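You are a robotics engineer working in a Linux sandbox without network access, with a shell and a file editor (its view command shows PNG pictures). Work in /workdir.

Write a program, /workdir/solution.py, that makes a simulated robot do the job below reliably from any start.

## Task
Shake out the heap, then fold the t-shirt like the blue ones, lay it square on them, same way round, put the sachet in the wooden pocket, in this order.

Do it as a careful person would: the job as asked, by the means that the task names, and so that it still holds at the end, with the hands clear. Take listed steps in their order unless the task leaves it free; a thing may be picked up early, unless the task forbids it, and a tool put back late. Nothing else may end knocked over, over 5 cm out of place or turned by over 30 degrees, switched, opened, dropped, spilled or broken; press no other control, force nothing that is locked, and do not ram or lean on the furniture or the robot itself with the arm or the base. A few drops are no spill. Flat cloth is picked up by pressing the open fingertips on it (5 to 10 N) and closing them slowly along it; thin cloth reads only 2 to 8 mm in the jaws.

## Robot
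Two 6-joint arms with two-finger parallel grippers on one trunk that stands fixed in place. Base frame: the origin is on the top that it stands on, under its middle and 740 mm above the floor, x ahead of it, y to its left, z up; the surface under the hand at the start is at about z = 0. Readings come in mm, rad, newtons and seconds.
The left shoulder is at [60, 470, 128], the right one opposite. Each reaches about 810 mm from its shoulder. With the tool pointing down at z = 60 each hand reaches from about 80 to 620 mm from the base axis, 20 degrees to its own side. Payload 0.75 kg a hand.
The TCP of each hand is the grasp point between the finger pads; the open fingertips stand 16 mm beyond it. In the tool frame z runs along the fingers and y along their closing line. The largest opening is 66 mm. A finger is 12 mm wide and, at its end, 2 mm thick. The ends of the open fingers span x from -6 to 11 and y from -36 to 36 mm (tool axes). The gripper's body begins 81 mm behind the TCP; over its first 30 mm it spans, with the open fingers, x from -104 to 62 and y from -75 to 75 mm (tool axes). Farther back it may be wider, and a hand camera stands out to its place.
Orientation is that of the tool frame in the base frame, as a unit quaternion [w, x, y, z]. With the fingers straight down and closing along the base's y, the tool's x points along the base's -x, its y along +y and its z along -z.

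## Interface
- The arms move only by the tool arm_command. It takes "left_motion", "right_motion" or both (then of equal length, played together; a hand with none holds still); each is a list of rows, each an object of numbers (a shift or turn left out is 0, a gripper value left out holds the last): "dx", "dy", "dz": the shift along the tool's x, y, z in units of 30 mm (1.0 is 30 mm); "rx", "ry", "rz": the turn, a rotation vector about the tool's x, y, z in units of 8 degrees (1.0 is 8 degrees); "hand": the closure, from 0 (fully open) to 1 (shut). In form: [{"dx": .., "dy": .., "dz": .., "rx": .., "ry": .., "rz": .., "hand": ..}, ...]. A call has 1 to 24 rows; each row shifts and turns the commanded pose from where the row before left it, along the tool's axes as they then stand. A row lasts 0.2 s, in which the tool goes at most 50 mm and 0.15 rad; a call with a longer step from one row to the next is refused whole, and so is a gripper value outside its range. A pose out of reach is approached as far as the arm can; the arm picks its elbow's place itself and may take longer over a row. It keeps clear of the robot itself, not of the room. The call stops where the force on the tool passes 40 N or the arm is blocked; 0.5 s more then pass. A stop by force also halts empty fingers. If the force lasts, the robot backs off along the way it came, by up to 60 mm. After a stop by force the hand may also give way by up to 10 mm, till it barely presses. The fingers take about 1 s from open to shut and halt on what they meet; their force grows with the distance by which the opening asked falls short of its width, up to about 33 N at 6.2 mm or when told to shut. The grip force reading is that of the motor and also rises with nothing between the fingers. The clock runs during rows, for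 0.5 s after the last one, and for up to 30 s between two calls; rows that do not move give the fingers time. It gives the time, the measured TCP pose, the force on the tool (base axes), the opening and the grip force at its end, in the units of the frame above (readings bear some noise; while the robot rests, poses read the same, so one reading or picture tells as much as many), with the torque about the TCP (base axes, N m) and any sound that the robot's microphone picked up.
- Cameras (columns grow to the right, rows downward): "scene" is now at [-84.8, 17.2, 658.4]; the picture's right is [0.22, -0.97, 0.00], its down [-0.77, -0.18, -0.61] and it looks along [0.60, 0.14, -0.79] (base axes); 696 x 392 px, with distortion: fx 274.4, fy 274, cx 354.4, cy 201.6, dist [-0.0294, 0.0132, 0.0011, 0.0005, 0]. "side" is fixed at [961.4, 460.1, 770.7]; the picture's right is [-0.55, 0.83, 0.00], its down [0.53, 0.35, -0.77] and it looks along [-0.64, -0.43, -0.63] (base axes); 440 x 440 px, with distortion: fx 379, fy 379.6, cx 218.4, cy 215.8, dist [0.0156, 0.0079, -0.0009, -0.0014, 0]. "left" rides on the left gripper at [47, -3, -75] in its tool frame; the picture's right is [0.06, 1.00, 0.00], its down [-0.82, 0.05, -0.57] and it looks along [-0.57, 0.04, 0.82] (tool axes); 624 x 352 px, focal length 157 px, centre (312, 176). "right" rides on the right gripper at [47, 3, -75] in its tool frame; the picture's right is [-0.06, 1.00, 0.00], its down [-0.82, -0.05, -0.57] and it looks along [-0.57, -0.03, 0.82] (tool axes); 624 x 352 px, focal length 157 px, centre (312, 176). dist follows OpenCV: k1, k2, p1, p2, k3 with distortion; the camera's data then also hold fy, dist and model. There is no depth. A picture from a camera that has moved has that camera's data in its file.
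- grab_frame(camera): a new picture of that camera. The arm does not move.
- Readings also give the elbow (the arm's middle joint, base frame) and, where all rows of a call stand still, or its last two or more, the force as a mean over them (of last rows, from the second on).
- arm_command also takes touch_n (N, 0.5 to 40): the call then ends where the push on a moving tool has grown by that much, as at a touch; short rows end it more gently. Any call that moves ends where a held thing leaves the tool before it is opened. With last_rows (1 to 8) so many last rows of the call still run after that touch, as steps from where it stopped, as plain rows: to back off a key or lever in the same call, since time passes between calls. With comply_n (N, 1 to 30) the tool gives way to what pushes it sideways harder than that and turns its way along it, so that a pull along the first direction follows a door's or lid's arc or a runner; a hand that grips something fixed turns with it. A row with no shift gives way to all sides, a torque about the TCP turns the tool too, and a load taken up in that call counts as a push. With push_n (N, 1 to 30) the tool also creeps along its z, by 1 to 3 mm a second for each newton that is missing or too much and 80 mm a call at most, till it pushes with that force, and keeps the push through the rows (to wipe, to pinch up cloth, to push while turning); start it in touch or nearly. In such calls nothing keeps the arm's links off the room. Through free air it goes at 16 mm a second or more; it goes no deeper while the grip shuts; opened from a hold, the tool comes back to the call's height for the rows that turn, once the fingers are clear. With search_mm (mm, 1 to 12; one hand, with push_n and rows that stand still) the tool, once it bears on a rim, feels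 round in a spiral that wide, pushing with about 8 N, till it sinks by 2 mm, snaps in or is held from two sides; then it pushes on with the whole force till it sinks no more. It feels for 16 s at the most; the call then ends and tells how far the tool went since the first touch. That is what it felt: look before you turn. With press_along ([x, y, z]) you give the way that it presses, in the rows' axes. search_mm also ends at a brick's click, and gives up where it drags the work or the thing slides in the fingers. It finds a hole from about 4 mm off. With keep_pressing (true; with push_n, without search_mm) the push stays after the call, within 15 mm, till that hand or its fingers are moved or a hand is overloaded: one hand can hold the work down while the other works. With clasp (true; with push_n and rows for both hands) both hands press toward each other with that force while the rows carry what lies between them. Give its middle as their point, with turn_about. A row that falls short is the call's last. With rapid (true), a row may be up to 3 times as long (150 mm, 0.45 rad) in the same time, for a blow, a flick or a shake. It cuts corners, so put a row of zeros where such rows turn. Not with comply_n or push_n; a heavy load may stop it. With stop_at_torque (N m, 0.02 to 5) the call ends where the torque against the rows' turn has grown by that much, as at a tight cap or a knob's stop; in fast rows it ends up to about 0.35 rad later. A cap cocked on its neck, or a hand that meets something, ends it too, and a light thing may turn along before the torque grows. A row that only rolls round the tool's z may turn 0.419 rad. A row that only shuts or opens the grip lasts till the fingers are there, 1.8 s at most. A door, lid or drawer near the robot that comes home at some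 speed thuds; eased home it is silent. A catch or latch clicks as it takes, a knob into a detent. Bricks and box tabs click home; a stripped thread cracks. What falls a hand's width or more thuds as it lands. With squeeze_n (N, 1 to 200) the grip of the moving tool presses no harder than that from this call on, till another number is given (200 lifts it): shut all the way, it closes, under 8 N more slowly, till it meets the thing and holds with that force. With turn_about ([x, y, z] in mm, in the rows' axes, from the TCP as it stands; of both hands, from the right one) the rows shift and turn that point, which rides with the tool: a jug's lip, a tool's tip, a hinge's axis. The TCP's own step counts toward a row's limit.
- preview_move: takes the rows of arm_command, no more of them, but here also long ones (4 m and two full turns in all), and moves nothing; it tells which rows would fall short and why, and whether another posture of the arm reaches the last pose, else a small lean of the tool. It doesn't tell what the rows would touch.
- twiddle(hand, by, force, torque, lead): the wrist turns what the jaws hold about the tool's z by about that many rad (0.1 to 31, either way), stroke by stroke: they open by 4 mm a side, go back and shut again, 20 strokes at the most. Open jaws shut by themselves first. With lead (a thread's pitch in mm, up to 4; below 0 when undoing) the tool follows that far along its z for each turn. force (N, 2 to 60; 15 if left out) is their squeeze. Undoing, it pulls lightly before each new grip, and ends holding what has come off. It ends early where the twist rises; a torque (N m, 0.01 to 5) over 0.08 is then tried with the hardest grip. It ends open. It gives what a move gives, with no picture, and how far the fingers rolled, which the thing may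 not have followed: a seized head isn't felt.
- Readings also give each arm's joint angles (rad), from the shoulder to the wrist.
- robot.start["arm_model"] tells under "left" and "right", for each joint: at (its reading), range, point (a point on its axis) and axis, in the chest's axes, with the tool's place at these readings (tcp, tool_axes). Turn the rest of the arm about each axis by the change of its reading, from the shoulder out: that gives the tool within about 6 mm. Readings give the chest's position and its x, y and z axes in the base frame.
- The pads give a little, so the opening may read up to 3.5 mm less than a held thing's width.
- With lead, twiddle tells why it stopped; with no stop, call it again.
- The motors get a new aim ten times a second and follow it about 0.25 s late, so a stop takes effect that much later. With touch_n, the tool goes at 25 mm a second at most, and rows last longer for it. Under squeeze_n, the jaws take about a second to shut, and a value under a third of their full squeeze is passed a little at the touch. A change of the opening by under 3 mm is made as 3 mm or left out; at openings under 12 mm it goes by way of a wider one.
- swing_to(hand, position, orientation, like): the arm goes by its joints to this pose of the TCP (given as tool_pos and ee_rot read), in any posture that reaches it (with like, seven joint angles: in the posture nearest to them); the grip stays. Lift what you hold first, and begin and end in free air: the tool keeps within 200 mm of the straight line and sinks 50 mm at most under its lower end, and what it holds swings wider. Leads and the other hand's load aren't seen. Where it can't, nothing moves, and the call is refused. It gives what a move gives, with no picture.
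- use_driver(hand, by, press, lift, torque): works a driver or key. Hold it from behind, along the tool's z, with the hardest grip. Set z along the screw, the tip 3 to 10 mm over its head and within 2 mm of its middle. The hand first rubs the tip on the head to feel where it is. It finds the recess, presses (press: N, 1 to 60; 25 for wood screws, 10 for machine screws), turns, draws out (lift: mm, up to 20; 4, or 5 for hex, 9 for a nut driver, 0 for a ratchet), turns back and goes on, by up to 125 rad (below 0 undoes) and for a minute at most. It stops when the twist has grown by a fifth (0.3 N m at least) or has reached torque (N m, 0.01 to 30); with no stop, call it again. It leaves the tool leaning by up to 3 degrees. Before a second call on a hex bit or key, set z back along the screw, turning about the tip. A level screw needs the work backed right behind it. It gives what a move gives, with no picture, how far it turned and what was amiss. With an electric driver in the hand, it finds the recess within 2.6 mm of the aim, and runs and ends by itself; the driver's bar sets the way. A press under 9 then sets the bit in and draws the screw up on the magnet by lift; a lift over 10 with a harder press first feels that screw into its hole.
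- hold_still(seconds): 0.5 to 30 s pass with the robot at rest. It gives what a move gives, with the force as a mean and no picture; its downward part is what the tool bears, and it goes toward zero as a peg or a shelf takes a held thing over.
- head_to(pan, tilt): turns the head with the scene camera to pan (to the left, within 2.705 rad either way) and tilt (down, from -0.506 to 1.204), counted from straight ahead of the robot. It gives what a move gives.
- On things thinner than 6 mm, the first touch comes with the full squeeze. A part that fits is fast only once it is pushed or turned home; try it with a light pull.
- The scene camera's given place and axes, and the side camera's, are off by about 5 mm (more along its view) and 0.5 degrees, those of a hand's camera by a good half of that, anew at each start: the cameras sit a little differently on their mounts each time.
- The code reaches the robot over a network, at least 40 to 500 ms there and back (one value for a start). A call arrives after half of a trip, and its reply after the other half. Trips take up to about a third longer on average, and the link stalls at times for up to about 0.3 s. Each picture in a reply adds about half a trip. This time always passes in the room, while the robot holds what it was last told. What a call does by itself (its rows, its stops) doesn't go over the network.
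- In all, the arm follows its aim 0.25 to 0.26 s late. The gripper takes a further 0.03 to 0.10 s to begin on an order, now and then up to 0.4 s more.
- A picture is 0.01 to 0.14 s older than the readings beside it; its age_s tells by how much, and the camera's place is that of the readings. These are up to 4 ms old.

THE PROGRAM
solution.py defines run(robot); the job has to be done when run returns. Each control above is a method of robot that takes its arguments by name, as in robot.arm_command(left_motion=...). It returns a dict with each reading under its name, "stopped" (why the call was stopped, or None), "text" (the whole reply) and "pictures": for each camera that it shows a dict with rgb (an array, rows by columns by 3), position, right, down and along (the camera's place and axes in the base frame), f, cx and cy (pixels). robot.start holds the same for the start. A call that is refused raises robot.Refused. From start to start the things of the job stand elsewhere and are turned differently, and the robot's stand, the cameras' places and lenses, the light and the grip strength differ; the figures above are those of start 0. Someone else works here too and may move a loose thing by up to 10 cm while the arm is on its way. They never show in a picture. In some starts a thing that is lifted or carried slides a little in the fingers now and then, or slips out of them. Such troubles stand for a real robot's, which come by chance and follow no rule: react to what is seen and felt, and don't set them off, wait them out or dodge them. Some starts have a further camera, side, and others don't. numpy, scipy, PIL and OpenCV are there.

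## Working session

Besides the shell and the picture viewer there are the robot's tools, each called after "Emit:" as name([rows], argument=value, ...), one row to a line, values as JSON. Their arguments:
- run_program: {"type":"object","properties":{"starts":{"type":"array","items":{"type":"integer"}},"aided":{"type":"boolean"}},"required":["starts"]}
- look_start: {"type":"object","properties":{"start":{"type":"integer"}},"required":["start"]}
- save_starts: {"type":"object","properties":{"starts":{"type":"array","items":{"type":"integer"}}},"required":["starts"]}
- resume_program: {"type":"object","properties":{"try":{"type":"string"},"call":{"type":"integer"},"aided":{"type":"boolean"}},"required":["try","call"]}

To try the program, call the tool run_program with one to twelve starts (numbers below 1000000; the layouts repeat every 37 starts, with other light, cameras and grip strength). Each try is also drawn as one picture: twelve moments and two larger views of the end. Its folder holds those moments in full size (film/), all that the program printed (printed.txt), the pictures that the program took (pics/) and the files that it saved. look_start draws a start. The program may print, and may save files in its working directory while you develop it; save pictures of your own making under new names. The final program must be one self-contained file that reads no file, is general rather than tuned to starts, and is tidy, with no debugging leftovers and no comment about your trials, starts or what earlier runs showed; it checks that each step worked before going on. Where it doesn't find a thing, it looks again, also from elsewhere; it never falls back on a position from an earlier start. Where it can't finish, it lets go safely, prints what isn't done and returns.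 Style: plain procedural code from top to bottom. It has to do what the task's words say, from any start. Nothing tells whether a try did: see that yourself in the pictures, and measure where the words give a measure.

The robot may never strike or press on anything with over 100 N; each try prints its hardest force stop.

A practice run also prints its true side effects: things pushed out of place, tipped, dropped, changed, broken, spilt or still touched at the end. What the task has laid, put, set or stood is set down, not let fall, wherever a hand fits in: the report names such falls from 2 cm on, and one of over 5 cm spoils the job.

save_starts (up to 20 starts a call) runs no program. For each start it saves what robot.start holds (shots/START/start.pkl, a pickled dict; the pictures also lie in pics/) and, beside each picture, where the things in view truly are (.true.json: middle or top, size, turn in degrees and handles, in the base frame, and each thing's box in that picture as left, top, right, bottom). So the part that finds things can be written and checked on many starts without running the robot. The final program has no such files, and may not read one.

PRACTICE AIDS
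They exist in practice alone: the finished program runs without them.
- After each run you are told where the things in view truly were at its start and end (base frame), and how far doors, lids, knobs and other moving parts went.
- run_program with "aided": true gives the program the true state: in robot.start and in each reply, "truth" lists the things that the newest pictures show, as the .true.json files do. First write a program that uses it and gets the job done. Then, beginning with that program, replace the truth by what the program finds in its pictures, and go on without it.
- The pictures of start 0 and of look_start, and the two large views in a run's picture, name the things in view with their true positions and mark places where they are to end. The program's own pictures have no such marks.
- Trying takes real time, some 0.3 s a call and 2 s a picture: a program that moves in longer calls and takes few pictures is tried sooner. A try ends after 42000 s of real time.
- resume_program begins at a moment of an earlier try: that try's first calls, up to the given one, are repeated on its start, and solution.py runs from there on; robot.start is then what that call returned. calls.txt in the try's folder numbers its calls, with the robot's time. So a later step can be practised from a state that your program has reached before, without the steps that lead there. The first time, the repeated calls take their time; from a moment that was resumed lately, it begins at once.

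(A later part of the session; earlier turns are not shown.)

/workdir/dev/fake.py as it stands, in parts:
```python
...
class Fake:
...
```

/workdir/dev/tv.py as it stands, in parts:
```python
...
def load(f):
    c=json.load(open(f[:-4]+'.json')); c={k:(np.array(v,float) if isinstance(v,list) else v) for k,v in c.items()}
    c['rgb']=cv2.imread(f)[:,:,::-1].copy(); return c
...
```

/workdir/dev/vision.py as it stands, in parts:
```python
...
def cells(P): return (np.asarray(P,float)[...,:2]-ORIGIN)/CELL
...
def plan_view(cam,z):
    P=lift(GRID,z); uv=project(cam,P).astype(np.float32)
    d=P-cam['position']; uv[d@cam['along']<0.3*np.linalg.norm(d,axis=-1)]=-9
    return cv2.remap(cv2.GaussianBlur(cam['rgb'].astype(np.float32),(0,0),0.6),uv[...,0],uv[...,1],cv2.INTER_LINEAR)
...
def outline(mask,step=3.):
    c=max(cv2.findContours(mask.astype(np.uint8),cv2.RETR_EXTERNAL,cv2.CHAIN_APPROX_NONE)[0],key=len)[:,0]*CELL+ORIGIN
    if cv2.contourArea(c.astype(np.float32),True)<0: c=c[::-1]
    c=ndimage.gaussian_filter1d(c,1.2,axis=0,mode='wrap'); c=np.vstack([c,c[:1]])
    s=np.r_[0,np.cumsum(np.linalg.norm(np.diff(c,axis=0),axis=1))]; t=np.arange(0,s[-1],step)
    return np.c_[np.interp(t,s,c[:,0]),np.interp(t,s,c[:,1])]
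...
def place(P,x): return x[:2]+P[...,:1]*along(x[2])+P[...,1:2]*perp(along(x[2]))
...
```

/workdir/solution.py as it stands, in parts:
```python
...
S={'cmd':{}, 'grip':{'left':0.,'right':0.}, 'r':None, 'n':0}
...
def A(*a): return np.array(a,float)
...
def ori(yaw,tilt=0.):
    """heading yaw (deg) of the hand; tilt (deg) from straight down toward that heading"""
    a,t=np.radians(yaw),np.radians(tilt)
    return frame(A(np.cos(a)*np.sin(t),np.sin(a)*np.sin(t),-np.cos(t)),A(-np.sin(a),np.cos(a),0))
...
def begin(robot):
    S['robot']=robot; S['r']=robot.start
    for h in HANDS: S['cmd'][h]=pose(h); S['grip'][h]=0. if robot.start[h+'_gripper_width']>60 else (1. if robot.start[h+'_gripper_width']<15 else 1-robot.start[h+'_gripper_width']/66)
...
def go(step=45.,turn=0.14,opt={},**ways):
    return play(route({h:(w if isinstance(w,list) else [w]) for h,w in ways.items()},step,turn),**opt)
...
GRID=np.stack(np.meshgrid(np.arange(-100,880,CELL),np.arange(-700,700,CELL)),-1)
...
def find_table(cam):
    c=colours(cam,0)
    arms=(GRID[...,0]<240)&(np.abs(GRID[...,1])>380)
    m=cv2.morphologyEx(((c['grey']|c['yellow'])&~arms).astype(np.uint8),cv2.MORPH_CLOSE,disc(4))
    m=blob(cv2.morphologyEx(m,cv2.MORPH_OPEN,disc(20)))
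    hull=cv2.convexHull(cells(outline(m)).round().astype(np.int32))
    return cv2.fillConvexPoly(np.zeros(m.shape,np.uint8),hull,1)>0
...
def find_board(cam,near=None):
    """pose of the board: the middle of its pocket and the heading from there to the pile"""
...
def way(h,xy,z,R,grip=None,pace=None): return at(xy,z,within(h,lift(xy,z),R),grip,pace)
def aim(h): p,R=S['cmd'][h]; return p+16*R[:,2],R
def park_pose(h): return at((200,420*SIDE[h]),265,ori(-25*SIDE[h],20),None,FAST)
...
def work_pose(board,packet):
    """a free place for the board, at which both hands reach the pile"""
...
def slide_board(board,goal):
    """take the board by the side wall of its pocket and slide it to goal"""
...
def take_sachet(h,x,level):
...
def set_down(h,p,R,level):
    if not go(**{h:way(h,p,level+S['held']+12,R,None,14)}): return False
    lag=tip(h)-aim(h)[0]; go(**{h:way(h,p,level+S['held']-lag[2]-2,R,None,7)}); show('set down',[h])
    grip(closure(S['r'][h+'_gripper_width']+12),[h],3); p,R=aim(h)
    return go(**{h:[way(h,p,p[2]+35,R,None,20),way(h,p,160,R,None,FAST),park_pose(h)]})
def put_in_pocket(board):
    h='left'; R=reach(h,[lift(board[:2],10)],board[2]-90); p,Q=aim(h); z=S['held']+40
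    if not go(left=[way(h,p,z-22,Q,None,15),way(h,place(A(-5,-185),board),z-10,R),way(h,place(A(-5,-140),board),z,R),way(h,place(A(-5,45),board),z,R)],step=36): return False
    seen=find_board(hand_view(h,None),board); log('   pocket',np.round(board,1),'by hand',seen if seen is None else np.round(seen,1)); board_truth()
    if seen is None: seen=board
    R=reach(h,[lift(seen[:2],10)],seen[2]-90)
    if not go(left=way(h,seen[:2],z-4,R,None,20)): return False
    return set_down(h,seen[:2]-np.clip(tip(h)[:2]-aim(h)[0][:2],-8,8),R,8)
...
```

```bash
cd /workdir && cat dev/task3.py dev/job_s.py dev/runner.py
```

```text
def leaning(h,R,x,tilt): return tipped(R,x[2]-90*SIDE[h],tilt)
def choose_place(cam,rim,x_best,xs):
    c=colours(cam,0); things=solid_part(c['wood']|c['blue']|c['purple'],6)
    shirt=find_shirt(cam,S['table'])
    if shirt is not None: things&=~grown(shirt,8)
    room=signed_distance(things|~S['table']); rim=np.array([(u,s*v) for u,v in rim for s in(-1,1)],float)
    spots=np.array([(x,y) for x in xs for y in range(-130,131,5)],float)
    clear=sample(room,spots[:,None]+rim).min(1)
    best=(np.minimum(clear,24)-0.15*np.abs(spots[:,1]+35)-0.2*np.abs(spots[:,0]-x_best)).argmax()
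    log('place',spots[best],'clear',round(clear[best]))
    return spots[best]
def spread_heap(cam,shirt):
    x1,yc=choose_place(cam,[(0,235),(40,215),(90,165),(200,165),(325,165)],165,range(135,200,5))
    a,b=far_ends(cam,shirt); out=unit(a-b); ends={'left':a,'right':b}
    T={h:ends[h]-SIDE[h]*out*12 for h in HANDS}
    G={h:dict(out=out,bite=18,gap=18,follow=0,R=reach(h,[lift(T[h],0),lift(T[h],110)],radial(h,T[h]),24)) for h in HANDS}
    hover(T,G,70)
    for h in HANDS:
        c=hand_view(h,5); deep=-signed_distance(c['yellow']|~c['seen'])
        P=GRID[(deep>=10)&c['yellow']&c['seen']&(np.linalg.norm(GRID-T[h],axis=-1)<55)]
        if len(P): T[h]=P[(P@out*SIDE[h]-0.35*np.linalg.norm(P-T[h],axis=1)).argmax()]
    if not press_shut(T,G): return False
    half=185; side=lambda h,x:A(x,yc+SIDE[h]*half)
    if not go(**{h:[raised(h,90),aloft(h,(side(h,380)+T[h])/2,290,40),aloft(h,side(h,380),450,55)] for h in HANDS}): return False
    while half<220:
        pull=S['r']['right_force'][1]-S['r']['left_force'][1]; log('   half',half,'pull',round(pull,1))
        if pull>7: break
        half+=18
        if not go(**{h:aloft(h,side(h,380),450,55) for h in HANDS}): return False
    half-=4
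    if not play(shake(2)): return False
    if not go(**{h:[aloft(h,side(h,x1+390),375,55),aloft(h,side(h,x1+240),240,40),aloft(h,side(h,x1),20,20)] for h in HANDS}): return False
    let_go(HANDS,34); return True
def lay_from_hem(cam,shirt,a,b):
    x0,yc=choose_place(cam,[(0,160),(120,160),(245,195),(290,215),(330,230),(385,135),(425,55),(420,0)],125,range(95,160,5))
    t=unit(b-a); u=perp(t); ends=dict(zip(HANDS,sorted([(a,-t),(b,t)],key=lambda e:-e[0][1]))); across=V.get('s2','across')=='across'
    if across: G={h:hold(h,p+14*u,o,V.get('b2',18),side=-u,inset=14,follow=0.45) for h,(p,o) in ends.items()}
    else: G={h:hold(h,p-14*o,-u,V.get('b2',18),tilt=15,side=o,inset=14) for h,(p,o) in ends.items()}
    if not pinch(shirt,G): return False
    half=np.linalg.norm(aim('left')[0]-aim('right')[0])/2+V.get('tense',2); log('   half',half)
    side=lambda h,x:A(x,yc+SIDE[h]*half)+S['bias'][h]*[1,0]
    if not go(**{h:[raised(h,70),aloft(h,side(h,np.clip(a[0],320,460)),330,50),aloft(h,side(h,460),535,72)] for h in HANDS}): return False
    if V.get('n2',1) and not play(shake(V.get('n2',1))): return False
    show('shaken'); snap('side')
    end={h:reach(h,[lift(side(h,x0+14),0)],0,0) if across else reach(h,[lift(side(h,x0+14),0)],-90*SIDE[h],15) for h in HANDS}
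    if not go(**{h:[aloft(h,side(h,590),440,65),aloft(h,side(h,400),290,45),way(h,side(h,x0+90),70,end[h]),at(side(h,x0+14),5,end[h],None,30)] for h in HANDS}): return False
    show('laid'); let_go(HANDS,22,{h:(A(0,SIDE[h]*14) if across else A(-14,0)) for h in HANDS}); return True
def turn_over(h,x,u,L,line,R,top):
    """carry the pinched edge, L from the fold, over it; then move it on until the fold lies on the line"""
    b=S['bias'][h]; k=V.get('k',0.93); pivot=line+5; short=16
    pts=[(pivot+k*L*np.cos(a),4+k*L*np.sin(a)) for a in np.radians([40,70,105,135])]+[(pivot-L+short,top+8)]
    if not go(**{h:[way(h,spot(x,h,u,a)+b,z,R,None,28) for a,z in pts]}): return False
    v=pts[-1][0]; c=hand_view(h,10)
    seen=[edge_along(c,spot(x,h,u+du,line+12)+b,outward(x,h),45) for du in(0,-8,-16)]; seen=[d+12 for d in seen if d is not None]
    move=np.clip(2*np.median(seen),-10,60) if seen else short
    log('   fold',h,'L',round(L),'beyond the line',seen,'move',move)
    if not go(**{h:way(h,spot(x,h,u,v-move)+b,top,R,None,15)}): return False
    return let_go([h],22,{h:-outward(x,h)*V.get('sw3',18)})
def fold_sides(shirt,x,U,bite,line,tops,hands=HANDS):
    G={}; L={}
    for h in hands:
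        v=width_at(rim(shirt,x,h),U[h]); G[h]=hold(h,spot(x,h,U[h],v),outward(x,h),bite); log('side',h,round(U[h]),round(v))
    if not pinch(shirt,G): return False
    for h in hands: L[h]=to_frame(G[h]['found'],x)[1]*SIDE[h]-bite-line-5
    if len(hands)>1 and not go(right=way('right',spot(x,'right',U['right'],line+5+0.96*L['right'])+S['bias']['right'],4+0.25*L['right'],leaning('right',G['right']['R'],x,25),None,28)): return False
    return all(turn_over(h,x,U[h],L[h],line,G[h]['R'],top) for h,top in zip(hands,tops))
def fold_corners(shirt,x):
    hands=[h for h in HANDS if width_at(rim(shirt,x,h),V.get('cu',60))>115]
    return not hands or fold_sides(shirt,x,{h:V.get('cu',60) for h in hands},V.get('b4',16),V.get('l4',90),(8,8),hands)
def fold_sleeves(shirt,x):
    U={}
    for h in HANDS:
        P=rim(shirt,x,h); P=P[(P[:,0]>255)&(P[:,0]<365)]; U[h]=np.clip(P[P[:,1].argmax(),0]-V.get('su',14),285,330)
    return fold_sides(shirt,x,U,V.get('b3',17),HALF,(9,13))
def fold_hem(shirt,x):
    x,P=measure_strip(shirt,x); top=P[np.abs(P[:,1])<80,0].max(); line=top-V.get('len',224); G={}; at_v={}
    for h in HANDS:
        Q=rim(shirt,x,h); Q=Q[Q[:,0]<70]; at_v[h]=v=np.clip(width_at(Q,Q[:,0].min()+25)-V.get('in5',20),58,85); u=Q[np.abs(Q[:,1]-v)<6,0].min()
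        G[h]=hold(h,spot(x,h,u,v),-along(x[2]),V.get('b5',22),tilt=28)
    if not pinch(shirt,G,5.,6.): return None
    def arc(angles,short=0,z=None):
        ways={}
        for h,g in G.items():
            L=line+6-to_frame(g['found'],x)[0]-g['bite']; ways[h]=[]
            for a in np.radians(angles):
                r=L*(1-0.1*np.sin(2*a)**2-0.05*np.sin(a)); p=spot(x,h,line+6-r*np.cos(a)-short,at_v[h])+S['bias'][h]; height=z or 5+r*np.sin(a)
                ways[h].append(at(p,height,reach(h,[lift(p,height)],x[2]-90*SIDE[h],28),None,35))
        return ways
    first=arc([20,45,70,95,120,145]); last=arc([180],22,45)
    if not go(**{h:first[h]+last[h] for h in HANDS}): return None
    cam=snap('scene'); seen=find_shirt(cam,S['table'],14); P=to_frame(outline(seen),x); fold=np.median(np.sort(P[np.abs(P[:,1])<55,0])[:25])
    move=np.clip(2*(line-fold),-10,60); log('   hem fold at',round(fold),'line',round(line),'move',round(move))
    if not go(**arc([180],22-move,22)): return None
    let_go(HANDS,24,{h:along(x[2])*18 for h in HANDS}); return x
def board_rim(n=8):
    k=np.linspace(-1,1,n); e=np.ones(n)
    return np.vstack([np.c_[k,e],np.c_[k,-e],np.c_[e,k],np.c_[-e,k]])*BOARD/2+A(POCKET,0)
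def work_pose(board,packet):
    """a free place for the board, at which both hands reach the pile"""
    clear=signed_distance(packet); table=-signed_distance(S['table']); rim=board_rim(); best=None
    corner=GRID[packet][(GRID[packet]@A(-1,1)).argmax()]
    for a in range(-50,11,5):
        spots=np.array([(x,y) for x in range(120,330,10) for y in range(100,460,10)],float); turned=lambda P:spots[:,None]+place(np.atleast_2d(P),A(0,0,a))
        P=turned(rim); short=lambda d,least:np.maximum(least-d.min(1),0)
        cost=6*(short(sample(clear,P),24)+short(sample(table,P),-10)+short(np.linalg.norm(P-shoulder('left')[:2],axis=-1),135)+short(np.linalg.norm(P,axis=-1),80))
        cost+=3*short(np.linalg.norm(P-corner,axis=-1),45)+3*short(turned(A(PILE_AHEAD-160,-80))[...,0],180)
        far=np.linalg.norm(turned(A(PILE_AHEAD+105,-80))[:,0]-shoulder('right')[:2],axis=-1)
        cost+=np.maximum(far-680,0)+0.04*np.linalg.norm(spots-board[:2],axis=1)+0.3*abs(a-board[2])+0.4*abs(a+10)
        i=cost.argmin()
        if best is None or cost[i]<best[0]: best=(cost[i],A(*spots[i],a),far[i])
    log('work pose',best); return best[1]
def board_truth():
    t=truth('wooden pocket')
    if t: log('   true board',t['top'],t['yaw']-90)
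def slide_board(board,goal):
    """take the board by the side wall of its pocket and slide it to goal"""
    h='left'; wall=A(-4,V.get('wall',61)); R=reach(h,[lift(place(wall,board),10)],board[2]); opening=closure(44)
    p=place(wall,board)+S['bias'][h]*0.5
    if not go(left=[way(h,p,150,R,opening,FAST),way(h,p,52,R)]): return False
    seen=find_board(hand_view(h,None),board); log('   board',np.round(board,1),'by hand',seen if seen is None else np.round(seen,1))
    if seen is None: seen=board
    R=reach(h,[lift(place(wall,seen),10)],seen[2]); p=place(wall,seen); lag=np.clip(tip(h)-aim(h)[0],-8,8)
    if not go(left=[at(p-0.6*lag[:2],36,R),at(p-0.6*lag[:2],14-lag[2],R,None,15)]): return False
    grip(1.,[h],5,squeeze_n=40); show('wall',[h])
    if not 3<S['r']['left_gripper_width']<13: return False
    start=aim(h)[0]; z=start[2]+V.get('relief',3); now=board; to=goal.copy()
    for attempt in range(3):
        ways=[]
        for k in(0.25,0.5,0.75,1):
            x=now+k*(to-now); ways.append(way(h,start[:2]+place(wall,x)-place(wall,board),z,ex(A(0,0,np.radians(x[2]-board[2])))@R,None,18))
        if not go(turn=0.05,left=ways): return False
        show('slid',[h]); found=find_board(snap('scene'),goal); log('   at',found,'goal',goal,'torque',S['r']['left_torque']); board_truth()
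        if found is None or(np.linalg.norm(found[:2]-goal[:2])<8 and abs(found[2]-goal[2])<3.5): break
        now,to=to,to+np.clip(goal-found,[-25,-25,-12],[25,25,12])
    grip(closure(26),[h],2); p,R=aim(h)
    return go(left=[way(h,p,60,R,None,25),way(h,p,170,R,None,FAST),park_pose(h)])
def on_pile(cam,pile):
    """how the yellow shirt lies on the pile: its collar end and far end, its middle at both, its width"""
    P=to_frame(outline(find_shirt(cam,S['table'],PILE_TOP+12)),pile); collar=np.percentile(P[np.abs(P[:,1])<75,0],2); far=np.median(np.sort(P[np.abs(P[:,1])<45,0])[-25:])
    (l,_),(r,_)=side_line(P,collar+45,far-25,1),side_line(P,collar+45,far-25,-1); mid=(l+r)/2
    return dict(collar=collar,far=far,near_v=mid[0]-90*mid[1],far_v=mid[0]+100*mid[1],width=l[0]-r[0])
def lay_on_pile(cam,x,pile):
    shirt=find_shirt(cam,S['table'],14)
    P=to_frame(outline(shirt),x); top=P[np.abs(P[:,1])<80,0].max(); G={}; side=V.get('g6','fold')=='side'
    u0=np.median(np.sort(P[np.abs(P[:,1])<50,0])[:20])
    for h in HANDS:
        Q=rim(shirt,x,h); v=width_at(Q,u0+28); u=Q[np.abs(Q[:,1]-v+22)<6,0].min()
        if side:
            G[h]=hold(h,spot(x,h,u+V.get('in6',18),v),outward(x,h),V.get('b6',20),follow=0.45); G[h]['R']=leaning(h,G[h]['R'],x,12)
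        else: G[h]=hold(h,spot(x,h,u,v-V.get('in6',18)),-along(x[2]),V.get('b6',26),tilt=12 if h=='left' else 36)
        log('packet',h,'length',round(top-u),'half',round(v))
    if not pinch(shirt,G,5.,12.,12.): return False
    bias=dict(S['bias']); start={h:aim(h)[0][:2] for h in HANDS}; half=np.linalg.norm(start['left']-start['right'])/2+V.get('t6',2)
    inset=V.get('in6',18) if side else 10; hang=top-u0-inset; end=min(top-u0,229)/2-inset+V.get('e6',0); pace=V.get('p6',30)
    R={h:ex(A(0,0,np.radians(pile[2]-x[2])))@G[h]['R'] for h in HANDS}
    def both(*points):
        return {h:[way(h,place(A(u,SIDE[h]*half+v),pile)+bias[h],PILE_TOP+z,R[h],None,speed) for u,v,z,speed in points] for h in HANDS}
    rise={h:[way(h,start[h]+8*along(x[2]),45,G[h]['R']),way(h,start[h]+V.get('up',60)*along(x[2]),hang+25,G[h]['R']),way(h,start[h]+V.get('up',60)*along(x[2]),PILE_TOP+hang+30,G[h]['R'])] for h in HANDS}
    if not go(step=35,**rise): return False
    snap('side'); near=far=0.; back=end-hang
    for attempt in range(3):
        if not go(**both((back-40,near,hang+25,35),(back-34,near,hang-16,pace),(back+15,near,hang-24,pace),(back+0.5*hang,(near+far)/2,0.5*hang+4,pace),(end-35,far,45,pace),(end-8,far,22,15))): return False
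        show('laid'); m=on_pile(snap('scene'),pile); log('   on pile',{k:round(v,1) for k,v in m.items()}); tr()
        if attempt==0: snap('side')
        late=m['collar']+min(top-u0,229)/2; far-=np.clip(m['far_v'],-25,25)
        if attempt==2 or(abs(m['near_v'])<8 and late<7): break
        if not go(**both((end-45,far,50,pace),(back+0.5*hang,near,0.5*hang+15,35),(back,near,hang+25,35))): return False
        near-=np.clip(m['near_v'],-30,30)
        if late>0: end-=late+2; back=end-hang
    if not go(**both((end-8-np.clip(late,-25,0),far,V.get('z6',9),12))): return False
    show('set'); let_go(HANDS,V.get('r6',30),{h:(outward(pile,h)*10 if side else along(pile[2])*V.get('sw6',14)) for h in HANDS}); return True
def take_sachet(h,x,level):
    head=max((x[2]+k*180 for k in(-1,0,1)),key=lambda a:along(a)@along(0.6*radial(h,x[:2]))); p=x[:2]+22*along(head)
    R=reach(h,[lift(p,0),lift(p,60)],head)
    if not go(**{h:[way(h,p,150,R,0.,FAST),way(h,p,level+62,R)]}): return False
    cam=hand_view(h,None); seen=find_sachet(cam,np.linalg.norm(GRID-x[:2],axis=-1)<140); log('   sachet',np.round(x),'by hand',seen if seen is None else np.round(seen),truth('sachet'))
    if seen is None: return False
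    p=seen[:2]; R=reach(h,[lift(p,0),lift(p,60)],head+(seen[2]-head+90)%180-90)
    if not go(**{h:at(p,level+34,R)}): return False
    lag=np.clip(tip(h)-aim(h)[0],-9,9)
    if not go(**{h:at(p-lag[:2],level+7-lag[2],R,None,16)}): return False
    grip(1.,[h],2,squeeze_n=9); show('sachet',[h]); S['held']=tip(h)[2]-level
    return 30<S['r'][h+'_gripper_width']<50
def set_down(h,p,R,level):
    if not go(**{h:way(h,p,level+S['held']+12,R,None,14)}): return False
    lag=tip(h)-aim(h)[0]; go(**{h:way(h,p,level+S['held']-lag[2]-2,R,None,7)}); show('set down',[h])
    grip(closure(S['r'][h+'_gripper_width']+12),[h],3); p,R=aim(h)
    return go(**{h:[way(h,p,p[2]+35,R,None,20),way(h,p,160,R,None,FAST),park_pose(h)]})
def put_in_pocket(board):
    h='left'; R=reach(h,[lift(board[:2],10)],board[2]-90); p,Q=aim(h); z=S['held']+40
    if not go(left=[way(h,p,z-22,Q,None,15),way(h,place(A(-5,-185),board),z-10,R),way(h,place(A(-5,-140),board),z,R),way(h,place(A(-5,45),board),z,R)],step=36): return False
    seen=find_board(hand_view(h,None),board); log('   pocket',np.round(board,1),'by hand',seen if seen is None else np.round(seen,1)); board_truth()
    if seen is None: seen=board
    R=reach(h,[lift(seen[:2],10)],seen[2]-90)
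    if not go(left=way(h,seen[:2],z-4,R,None,20)): return False
    return set_down(h,seen[:2]-np.clip(tip(h)[:2]-aim(h)[0][:2],-8,8),R,8)
def stow_sachet(board):
    for attempt in range(6):
        cam=snap('scene'); x=find_sachet(cam,grown(S['table'],10)); found=find_board(cam,board); board=board if found is None else found
        if x is None: return False
        u,v=to_frame(x,board); log('sachet',np.round(x),'in pocket frame',round(u),round(v),truth('sachet'))
        if abs(u)<20 and abs(v)<40: return True
        h='left' if np.linalg.norm(x[:2]-shoulder('left')[:2])<570 else 'right'
        if take_sachet(h,x,6 if -45<u<60 and abs(v)<115 else 0):
            p,Q=aim(h); R=ori(0); spot=A(265,15)
            if put_in_pocket(board) if h=='left' else go(step=36,right=[way(h,p,p[2]+16,Q,None,15),way(h,spot,p[2]+16,R)]) and set_down(h,spot,R,0): continue
        show('failed'); let_go([h],66)
    return False
def job(robot):
    begin(robot); S['bias']={h:np.zeros(2) for h in HANDS}
    L=layout(); V.update({17:dict(relief=0),4:dict(wall=-61),6:dict(relief=6),27:dict(wall=-61,relief=6),20:dict(relief=0),21:dict(relief=-3)}.get(L,{})); log('layout',L,V)
    go(**{h:park_pose(h) for h in HANDS}); head(0,1.0)
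    cam=snap('scene'); S['table']=find_table(cam); home=find_board(cam); board_truth()
    heap=find_shirt(cam,S['table']); packet=(np.abs(GRID[...,0]-435)<112)&(np.abs(GRID[...,1]+35)<100)
    goal=work_pose(home,packet if L!=30 else heap)
    log('ok',slide_board(home,goal)); cam=snap('scene'); board=find_board(cam,goal); log('board',board); board_truth(); snap('side')
    log('ok',slide_board(board,home)); cam=snap('scene'); board=find_board(cam,home); log('board',board,'home',home); board_truth()
    log('stowed',stow_sachet(board)); snap('side')
def run(robot):
    import traceback
    try: job(robot)
    except Exception: log(traceback.format_exc())
```

```bash
cd /workdir && cat dev/dry.py dev/fake.py dev/layouts.py dev/tv.py dev/fin.py dev/crop.py; sed -n '/^def job/,$p' dev/task2.py; nproc; free -g
```

```text
import sys; sys.path.insert(0,'/workdir/dev')
from fake import *
from tv import load
import cv2
for n in map(int,sys.argv[1:]):
    spec=importlib.util.spec_from_file_location('sol','/workdir/solution.py'); m=importlib.util.module_from_spec(spec); spec.loader.exec_module(m)
    f=Fake(n); f.st['text']=''; m.show=lambda *t:None; m.log=print; m.begin(f); m.S['bias']={h:np.zeros(2) for h in m.HANDS}; m.V.update(m.VAR.get(n,{})); m.tr=lambda:None
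    m.match_view=lambda *a:np.zeros(2); m.edge_along=lambda *a:None
    cam=load(f'/workdir/runs/007_start{n}/pics/003_scene.png'); m.S['table']=m.find_table(cam); m.S['place']=m.choose_place(cam)
    m.go(**{h:m.park_pose(h) for h in m.HANDS}); T=[]
    m.spread_heap(cam,m.find_shirt(cam,m.S['table'])); T.append(f.t)
    def mask(half,x): poly=half+[(a,-b) for a,b in half[::-1]]; return cv2.fillPoly(np.zeros(m.GRID.shape[:2],np.uint8),[m.cells(m.place(np.array(poly,float),x)).round().astype(np.int32)],1)>0
    x=m.A(*m.S['place'],0); sh=mask([(0,158),(248,158),(245,195),(330,190),(385,135),(425,55),(412,0)],x); h=m.find_hem(sh)
    m.lay_from_hem(sh,h[1],h[2]); T.append(f.t)
    if m.V.get('un')!='-': m.free_sleeves(sh,x)
    T.append(f.t); m.fold_sleeves(sh,x); T.append(f.t)
    m.fold_corners(mask([(0,155),(300,94),(400,94),(425,55)],x),x); T.append(f.t)
    pk=mask([(196,94),(400,94),(425,55)],x); m.find_shirt=lambda *a:pk
    m.fold_hem(mask([(0,94),(400,94),(425,55)],x),x); T.append(f.t)
    p=[t for t in f.start['truth'] if t['name']=='folded blue t-shirt'][0]
    m.carry(cam,x,m.A(*p['centre'][:2],p['yaw']-90))
    print('start',n,'times',np.round(T+[f.t]),'calls',f.n)
"""dry run of solution.py on an ideal robot (no cloth): checks row limits, syntax, counts time"""
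import sys, pickle, json, numpy as np, importlib.util, copy
from scipy.spatial.transform import Rotation as Rot
class Fake:
    class Refused(Exception): pass
    def __init__(s,n,tr=None):
        s.start=pickle.load(open(f'/workdir/shots/{n}/start.pkl','rb')); s.start['truth']=json.load(open(f'/workdir/shots/{n}/pics/000_scene.true.json'))['things']
        s.st={k:v for k,v in s.start.items() if k!='pictures'}; s.t=0; s.n=0; s.tr=tr
    def rep(s):
        s.n+=1; s.st['time_s']=round(s.t,1); r=copy.deepcopy(s.st); r['pictures']={}; return r
    def arm_command(s,left_motion=None,right_motion=None,**o):
        k=3 if o.get('rapid') else 1; n=0
        if left_motion and right_motion: assert len(left_motion)==len(right_motion)
        for h,rows in (('left',left_motion),('right',right_motion)):
            if not rows: continue
            assert 1<=len(rows)<=24; n=len(rows)
            p=np.array(s.st[h+'_tool_pos'],float); q=s.st[h+'_ee_rot']; R=Rot.from_quat([*q[1:],q[0]])
            for r in rows:
                d=np.array([r.get(a,0) for a in('dx','dy','dz')])*30; w=np.radians(np.array([r.get(a,0) for a in('rx','ry','rz')])*8)
                assert np.linalg.norm(d)<=50*k+1e-6,(h,d); assert np.linalg.norm(w)<=0.15*k+1e-6 or (abs(w[2])<0.419 and np.linalg.norm(w[:2])+np.linalg.norm(d)<1e-9),(h,w)
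                p=p+R.apply(d); R=R*Rot.from_rotvec(w)
                if 'hand' in r: assert 0<=r['hand']<=1; s.st[h+'_gripper_width']=max(5.,66*(1-r['hand']))
            q=R.as_quat(); s.st[h+'_tool_pos']=list(p); s.st[h+'_ee_rot']=[q[3],*q[:3]]
        s.t+=0.2*n+0.7; return s.rep()
    def head_to(s,pan,tilt): s.t+=1.2; return s.rep()
    def hold_still(s,seconds): s.t+=seconds; return s.rep()
    def swing_to(s,hand,position,orientation,like=None):
        s.st[hand+'_tool_pos']=list(position); s.st[hand+'_ee_rot']=list(orientation); s.t+=3; return s.rep()
    def grab_frame(s,camera):
        s.t+=0.4; r={'pictures':{camera:s.start['pictures'][camera]},'stopped':None,'truth':s.st['truth']}; return r
if __name__=='__main__':
    for n in sys.argv[1:]:
        spec=importlib.util.spec_from_file_location('sol','/workdir/solution.py'); m=importlib.util.module_from_spec(spec); spec.loader.exec_module(m)
        f=Fake(int(n)); m.show=lambda t:None; m.run(f); print('start',n,'time',round(f.t,1),'calls',f.n)
LAY={0: [430.0, 389.0], 1: [390.0, 378.0], 2: [362.0, 382.0], 3: [398.0, 306.0], 4: [390.0, 335.0], 5: [521.0, 327.0], 6: [340.0, 332.0], 7: [446.0, 345.0], 8: [475.0, 417.0], 9: [381.0, 461.0], 10: [445.0, 367.0], 11: [350.0, 351.0], 12: [352.0, 303.0], 13: [479.0, 438.0], 14: [393.0, 304.0], 15: [398.0, 337.0], 16: [359.0, 315.0], 17: [386.0, 348.0], 18: [506.0, 386.0], 19: [415.0, 345.0], 20: [465.0, 420.0], 21: [333.0, 342.0], 22: [432.0, 388.0], 23: [361.0, 385.0], 24: [339.0, 331.0], 25: [391.0, 446.0], 26: [469.0, 281.0], 27: [503.0, 453.0], 28: [487.0, 424.0], 29: [444.0, 427.0], 30: [627.0, 325.0], 31: [400.0, 372.0], 32: [416.0, 384.0], 33: [345.0, 322.0], 34: [356.0, 302.0], 35: [359.0, 483.0], 36: [378.0, 336.0]}
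def layout():
    c=truth('linen board')['centre']
    return min(LAY,key=lambda s:np.hypot(LAY[s][0]-c[0],LAY[s][1]-c[1]))
"""tv.py [-s size] [-c cams] [-k last] runs... : one row per run; scene pictures as top views"""
import sys, glob, json, os, argparse, numpy as np, cv2
sys.path.insert(0,'/workdir/dev')
from lib import *
def load(f):
    c=json.load(open(f[:-4]+'.json')); c={k:(np.array(v,float) if isinstance(v,list) else v) for k,v in c.items()}
    c['rgb']=cv2.imread(f)[:,:,::-1].copy(); return c
if __name__=='__main__':
    ap=argparse.ArgumentParser(); ap.add_argument('-s',type=int,default=330); ap.add_argument('-c',default='scene,side'); ap.add_argument('-k',default=':'); ap.add_argument('-o',default='view/m.png'); ap.add_argument('-w',type=int,default=99)
    ap.add_argument('-b',default='20,680,-420,420'); ap.add_argument('--raw',action='store_true'); ap.add_argument('runs',nargs='+'); a=ap.parse_args()
    b=list(map(float,a.b.split(','))); rows=[]
    for r in a.runs:
        fs=[f for f in sorted(glob.glob(f'{r}/pics/*.png')) if '/000_' not in f and f[:-4].split('_')[-1] in a.c.split(',')]
        fs=eval(f'fs[{a.k}]') if ':' in a.k else [fs[int(i)] for i in a.k.split(',') if -len(fs)<=int(i)<len(fs)]
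        row=[]
        for f in fs:
            c=load(f); im=top(c,5,(b[0],b[1]),(b[2],b[3]),(b[1]-b[0])/a.s) if 'scene' in f and not a.raw and c['along'][2]<-0.7 else c['rgb']
            im=cv2.resize(im,(int(im.shape[1]*a.s/im.shape[0]),a.s),interpolation=cv2.INTER_AREA)[:,:,::-1].copy()
            cv2.putText(im,r.rstrip('/').split('start')[-1]+':'+os.path.basename(f)[:3],(4,16),0,0.55,(0,0,255),2); row.append(im)
        for i in range(0,len(row),a.w): rows.append(np.hstack(row[i:i+a.w]))
    if len(rows)>4 and max(r.shape[1] for r in rows)<1000:
        W=max(r.shape[1] for r in rows); k=2000//W; rows=[np.pad(r,((0,0),(0,W-r.shape[1]),(0,0))) for r in rows]; rows=[np.hstack(rows[i:i+k]) for i in range(0,len(rows),k)]
    W=max(r.shape[1] for r in rows)
    cv2.imwrite(a.o,np.vstack([np.pad(r,((0,0),(0,W-r.shape[1]),(0,0))) for r in rows]))
"""fin.py runs.. : last scene picture about the pile, as top view on z=70, with side crop"""
import sys,glob,re; sys.path.insert(0,'/workdir/dev')
from tv import *
ims=[]
for r in sys.argv[1:]:
    f=sorted(glob.glob(r+'/pics/*_scene.png'))[-1]; c=load(f)
    t=json.load(open(f"/workdir/shots/{int(r.rstrip('/').split('start')[-1])%37}/pics/000_scene.true.json"))['things']
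    p=[x for x in t if x['name']=='linen board'][0]['centre']
    im=top(c,65,(p[0]-140,p[0]+230),(p[1]-185,p[1]+185),370/400)[:400,:400,::-1].copy()
    cv2.putText(im,r.split('/')[-1],(4,16),0,0.55,(0,0,255),2); ims.append(im)
while len(ims)%4: ims.append(ims[0]*0)
cv2.imwrite('/workdir/view/m.png',np.vstack([np.hstack(ims[i:i+4]) for i in range(0,len(ims),4)]))
"""crop.py out size file[:x,y,z,half] ... : crops about a base-frame point (or the yellow blob), enlarged"""
import sys; sys.path.insert(0,'/workdir/dev')
from tv import *
out,size=sys.argv[1],int(sys.argv[2]); ims=[]
for a in sys.argv[3:]:
    f=glob.glob(a)[0]; c=load(f); im=c['rgb']; h=cv2.cvtColor(im,cv2.COLOR_RGB2HSV)
    m=((h[...,0]>20)&(h[...,0]<36)&(h[...,1]>95)&(h[...,2]>50)).astype(np.uint8); m=cv2.morphologyEx(m,cv2.MORPH_OPEN,np.ones((5,5)))
    n,l,st,ce=cv2.connectedComponentsWithStats(m); k=1+st[1:,4].argmax() if n>1 else 0; x,y,w,hh=st[k,:4]; r=int(max(w,hh)*0.62+6); cx,cy=x+w//2,y+hh//2
    im=np.pad(im,((r,r),(r,r),(0,0)))[cy:cy+2*r,cx:cx+2*r]
    im=cv2.resize(im,(size,size),interpolation=cv2.INTER_CUBIC)[:,:,::-1].copy()
    cv2.putText(im,f.split('start')[-1].replace('/pics/',':')[:-4],(4,16),0,0.55,(0,0,255),2); ims.append(im)
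k=max(1,2000//size); k=min(k,len(ims))
while len(ims)%k: ims.append(ims[0]*0)
cv2.imwrite(out,np.vstack([np.hstack(ims[i:i+k]) for i in range(0,len(ims),k)]))
def job(robot):
    begin(robot); S['bias']={h:np.zeros(2) for h in HANDS}
    L=layout(); V.update(VAR.get(L,{})); log('layout',L,V)
    go(**{h:park_pose(h) for h in HANDS}); head(0,1.0)
    cam=snap('scene'); S['table']=find_table(cam); S['place']=choose_place(cam); pile=find_pile(cam,S['table']); log('pile',pile,truth('folded blue t-shirt'))
    shirt=find_shirt(cam,S['table']); x=None
    for attempt in range(4):
        m=measure_flat(shirt); hem=find_hem(shirt); log('state',m and {k:np.round(v,2).tolist() for k,v in m.items()}); tr()
        if m and m['hem']<5 and m['cover']>0.96 and m['length']>398 and 292<m['width']<335: x=m['frame']; break
        if attempt==3: return
        done=lay_from_hem(shirt,hem[1],hem[2]) if hem and hem[0]<6.5 and m['area']>70000 else spread_heap(cam,shirt)
        if not done: show('failed'); let_go(HANDS)
        cam,shirt=look()
    for step in(free_sleeves,fold_sleeves,fold_corners)[V.get('un')=='-':]:
        log('==',step.__name__,S['r']['time_s'])
        if not step(shirt,x): show('failed'); let_go(HANDS)
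        cam,shirt=look(); tr()
    log('== hem',S['r']['time_s']); snap('side')
    y=fold_hem(shirt,x)
    if y is None: show('failed'); let_go(HANDS); look(); return
    cam,shirt=look(); tr(); snap('side')
    log('== carry',S['r']['time_s'],find_pile(cam,S['table']))
    if pile is None: t=truth('folded blue t-shirt'); pile=A(*t['centre'][:2],t['yaw']-90)
    if not carry(cam,y,pile): show('failed'); let_go(['left'])
    snap('scene','side'); tr()
    go(left=way('left',place(A(60,0),pile),210,ori(pile[2]),None,FAST)); snap('left')
def run(robot):
    import traceback
    try: job(robot)
    except Exception: log(traceback.format_exc())
2
               total        used        free      shared  buff/cache   available
Mem:               3           0           3           0           0           3
Swap:              0           0           0
```

```bash
cd /workdir && cat > dev/dry3.py <<'EOF'
import sys,time; sys.path.insert(0,'/workdir/dev')
from fake import *
from tv import load
import cv2
for n in (range(37) if len(sys.argv)<2 else map(int,sys.argv[1:])):
    spec=importlib.util.spec_from_file_location('sol','/workdir/solution.py'); m=importlib.util.module_from_spec(spec); spec.loader.exec_module(m)
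    f=Fake(n); f.st['text']=''; m.show=lambda *t:None; msgs=[]; m.log=lambda *a:msgs.append(a); m.begin(f); m.S['bias']={h:np.zeros(2) for h in m.HANDS}; m.tr=lambda:None
    T={t['name']:t for t in f.start['truth']}
    cam=f.start['pictures']['scene']; m.S['table']=m.find_table(cam)
    home=m.find_board(cam)
    if home is None: print(n,'no board'); continue
    packet=(np.abs(m.GRID[...,0]-435)<112)&(np.abs(m.GRID[...,1]+35)<100)
    t0=time.time(); goal=m.work_pose(home,packet); dt=time.time()-t0
    m.go(**{h:m.park_pose(h) for h in m.HANDS})
    st={'b':home}; m.find_board=lambda cam,near=None:near; m.hand_view=lambda h,z:None; m.board_truth=lambda:None
    a=m.slide_board(home,goal); t1=f.t; b=m.slide_board(goal,home)
    sx=T.get('sachet')
    if sx:
        x=m.A(*sx['centre'][:2],sx['yaw']); m.find_sachet=lambda *a:x
        m.take_sachet('right',x,0); p,Q=m.aim('right'); R=m.ori(0); spot=m.A(265,15)
        m.go(step=36,right=[m.way('right',p,p[2]+16,Q,None,15),m.way('right',spot,p[2]+16,R)]); m.set_down('right',spot,R,0)
        x=m.A(265,15,0); m.take_sachet('left',x,0); m.put_in_pocket(home)
    print(n,np.round(home),'->',np.round(goal),'cost',[round(float(q[1][0]),1) for q in msgs if q[0]=='work pose'],'far',[round(float(q[1][2])) for q in msgs if q[0]=='work pose'],a,b,round(t1),round(f.t),round(dt,2),sx and np.round(sx['centre'][:2]),[q for q in msgs if 'reach' in str(q[0])][:3])
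EOF
python3 dev/dry3.py 2>&1 | tail -60
```

```text
0 no board
1 [257. 387.  -4.] -> [170. 240.  -5.] cost [46.3] far [717] True True 13 57 0.17 [ 429. -423.] []
2 [244. 404.  -7.] -> [190. 260. -10.] cost [46.7] far [720] True True 13 56 0.16 [ 402. -389.] []
3 [267. 286.  12.] -> [180. 260. -10.] cost [50.5] far [714] True True 12 54 0.15 [ 458. -435.] []
4 [254. 346.  -4.] -> [310. 100. -50.] cost [306.4] far [478] True True 14 59 0.1 [ 401. -437.] []
5 [394. 315.  11.] -> [220. 370. -40.] cost [34.8] far [680] True True 15 59 0.1 [ 524. -381.] []
6 [215. 327.   4.] -> [190. 290. -20.] cost [332.6] far [694] True True 13 56 0.1 [ 334. -414.] []
7 no board
8 [350. 393.   8.] -> [220. 370. -40.] cost [31.6] far [680] True True 15 59 0.1 [ 525. -378.] []
9 [253. 467.   0.] -> [190. 280. -15.] cost [45.3] far [711] True True 13 57 0.13 [ 429. -315.] []
10 no board
11 [222. 345.   2.] -> [170. 240.  -5.] cost [46.0] far [717] True True 12 55 0.1 [ 376. -385.] []
12 [222. 292.   4.] -> [180. 270. -15.] cost [181.1] far [697] True True 12 55 0.1 [ 413. -434.] []
13 [349. 430.   3.] -> [220. 370. -40.] cost [30.6] far [680] True True 14 58 0.1 [ 540. -302.] []
14 [259. 326.  -6.] -> [180. 270. -15.] cost [202.9] far [697] True True 12 54 0.11 [ 408. -456.] []
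15 [275. 349.  -6.] -> [180. 270. -15.] cost [94.0] far [697] True True 12 55 0.1 [ 446. -422.] []
16 [238. 295.  10.] -> [180. 270. -15.] cost [206.4] far [697] True True 13 56 0.13 [ 420. -461.] []
17 [260. 370. -10.] -> [190. 260. -10.] cost [44.8] far [720] True True 12 55 0.12 [ 435. -394.] []
18 [375. 409.  -4.] -> [220. 370. -40.] cost [29.2] far [680] True True 14 58 0.14 [ 521. -369.] []
19 [290. 374.  -8.] -> [190. 260. -10.] cost [46.4] far [720] True True 13 57 0.1 [ 473. -426.] []
20 [336. 383.  21.] -> [190. 300. -20.] cost [49.4] far [702] True True 14 58 0.13 [ 488. -344.] []
21 [212. 395. -19.] -> [220. 370. -40.] cost [19.4] far [680] True True 12 55 0.14 [ 361. -446.] []
22 no board
23 [217. 376.   3.] -> [170. 240.  -5.] cost [47.3] far [717] True True 12 54 0.14 [ 414. -360.] []
24 [224. 360. -12.] -> [220. 370. -40.] cost [20.7] far [680] True True 13 56 0.13 [ 381. -456.] []
25 [265. 445.   2.] -> [190. 280. -15.] cost [45.1] far [711] True True 13 56 0.14 [ 410. -287.] []
26 [347. 312. -12.] -> [220. 370. -40.] cost [26.0] far [680] True True 13 57 0.12 [ 478. -470.] []
27 [378. 417.  15.] -> [220. 370. -40.] cost [35.1] far [680] True True 15 59 0.14 [ 568. -315.] []
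28 [360. 445.  -8.] -> [220. 370. -40.] cost [28.0] far [680] True True 13 57 0.14 [ 498. -326.] []
29 no board
30 [547. 427. -55.] -> [220. 370. -40.] cost [29.9] far [680] True True 15 64 0.14 [  60. -237.] []
31 [277. 381.  -3.] -> [170. 230.  -5.] cost [54.7] far [709] True True 13 56 0.13 [ 420. -411.] []
32 no board
33 [222. 347.  -7.] -> [180. 250. -10.] cost [108.9] far [706] True True 12 56 0.14 [ 365. -472.] []
34 [240. 334. -13.] -> [180. 270. -15.] cost [110.3] far [697] True True 12 55 0.15 [ 409. -435.] []
35 no board
36 [248. 357. -10.] -> [190. 290. -20.] cost [218.1] far [694] True True 12 55 0.1 [ 405. -459.] []
```

```bash
cd /workdir && cat dev/t5.py; ls runs | tr '\n' ' '; python3 - <<'EOF'
import json
for n in range(37):
    T=json.load(open(f'/workdir/shots/{n}/pics/000_scene.true.json'))['things']
    print(n,[t['name'] for t in T]) if n<3 else None
EOF
```

```text
import sys,glob; sys.path.insert(0,'/workdir/dev')
from tv import *
exec(open('/workdir/dev/vision.py').read())
from multiprocessing import Pool
def one(f):
    s=int(f.split('/pics')[0].split('start')[-1].split('/')[-1])%37
    T=json.load(open(f'shots/{s}/pics/000_scene.true.json'))['things']
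    g=lambda n:[x for x in T if x['name']==n]
    cam=load(f); t0=time.time(); S['table']=find_table(cam); pk=g('wooden pocket')[0]; t0=time.time(); b=find_board(cam,A(*pk['top'][:2],pk['yaw']-90)+A(15,-15,6) if int(f.split('/')[-1][:3])>80 else None); t1=time.time()-t0
    if b is None or not g('wooden pocket'): return f'{f} {b}'
    pk=g('wooden pocket')[0]; tb=A(*pk['top'][:2],pk['yaw']-90); p=find_pile(cam,b); bl=max(g('folded blue t-shirt'),key=lambda x:x['centre'][2]); tp=A(*bl['centre'][:2],bl['yaw']-90)
    return f"{f[-34:]} board {np.round(to_frame(b,tb))} {b[2]-tb[2]:.1f}  pile {np.round(to_frame(p,tp))} {p[2]-tp[2]:.1f}  {t1:.1f}s"
fs=[sorted(glob.glob(r+'/pics/*_scene.png'))[k] for r in sorted(glob.glob('runs/010*')) for k in(1,3,-1)]
if len(sys.argv)>1: fs=[f'shots/{s}/pics/000_scene.png' for s in range(37)]
with Pool(3) as p: print('\n'.join(p.map(one,fs)))
002_start1 004_start4 005_start17 006_start15 006_start17 006_start32 006_start4 007_start15 007_start17 007_start20 007_start21 007_start26 007_start27 007_start30 007_start32 007_start4 007_start5 007_start6 007_start9 008_start9 009_start6 010_start15 010_start17 010_start20 010_start21 010_start26 010_start27 010_start30 010_start32 010_start4 010_start5 010_start6 010_start9 011_start26 011_start32 011_start35 011_start5 0 ['yellow t-shirt', 'sachet', 'wooden pocket', 'folded blue t-shirt', 'linen board', 'folded blue t-shirt']
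1 ['yellow t-shirt', 'sachet', 'wooden pocket', 'folded blue t-shirt', 'linen board', 'folded blue t-shirt']
2 ['yellow t-shirt', 'sachet', 'wooden pocket', 'folded blue t-shirt', 'linen board', 'folded blue t-shirt']
```

```bash
cd /workdir && cat > dev/t6.py <<'EOF'
import sys,glob; sys.path.insert(0,'/workdir/dev')
from tv import *
for f in ('vision','base3','task3'): exec(open(f'/workdir/dev/{f}.py').read())
log=lambda *a:print(*a)
ims=[]
for r in sorted(glob.glob('runs/010*')):
    cam=load(sorted(glob.glob(r+'/pics/*_scene.png'))[1]); S['table']=find_table(cam); b=find_board(cam)
    packet=(np.abs(GRID[...,0]-435)<112)&(np.abs(GRID[...,1]+35)<100)
    print(r,end=' '); g=work_pose(b,packet)
    im=plan_view(cam,0).astype(np.uint8).copy()
    cv2.polylines(im,[cells(outline(S['table'])).astype(np.int32)],True,(255,0,0),1)
    for x,col in((b,(0,255,0)),(g,(0,0,255))):
        P=place(A([-41,-115],[299,-115],[299,115],[-41,115]),x); cv2.polylines(im,[cells(P).astype(np.int32)],True,col,2)
    cv2.polylines(im,[cells(outline(packet)).astype(np.int32)],True,(255,0,255),1)
    im=np.ascontiguousarray(im.transpose(1,0,2)[::-1,::-1,::-1]); cv2.putText(im,r[-7:],(4,20),0,0.7,(0,0,255),2); ims.append(cv2.resize(im,None,fx=0.7,fy=0.7))
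cv2.imwrite('view/m.png',np.vstack([np.hstack(ims[i:i+4]) for i in range(0,12,4)]))
EOF
python3 dev/t6.py
```

```text
runs/010_start15 work pose (np.float64(24.638098333344637), array([220., 370., -40.]), np.float64(679.9360680378676))
runs/010_start17 work pose (np.float64(22.719147640642888), array([220., 370., -40.]), np.float64(679.9360680378676))
runs/010_start20 work pose (np.float64(48.141676787059076), array([200., 320., -25.]), np.float64(699.1854666816263))
runs/010_start21 work pose (np.float64(19.329479708079322), array([220., 370., -40.]), np.float64(679.9360680378676))
runs/010_start26 work pose (np.float64(25.99761930243067), array([220., 370., -40.]), np.float64(679.9360680378676))
runs/010_start27 work pose (np.float64(35.04503589555956), array([220., 370., -40.]), np.float64(679.9360680378676))
runs/010_start30 work pose (np.float64(30.057253329459066), array([220., 370., -40.]), np.float64(679.9360680378676))
runs/010_start32 work pose (np.float64(47.77476727107174), array([170., 240.,  -5.]), np.float64(717.1649842736039))
runs/010_start4 work pose (np.float64(306.33398687618495), array([310., 100., -50.]), np.float64(477.93836178292014))
runs/010_start5 work pose (np.float64(34.75066837513265), array([220., 370., -40.]), np.float64(679.9360680378676))
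runs/010_start6 work pose (np.float64(342.5672901213336), array([190., 290., -20.]), np.float64(693.785346524534))
runs/010_start9 work pose (np.float64(28.090644366402653), array([220., 370., -40.]), np.float64(679.9360680378676))
```

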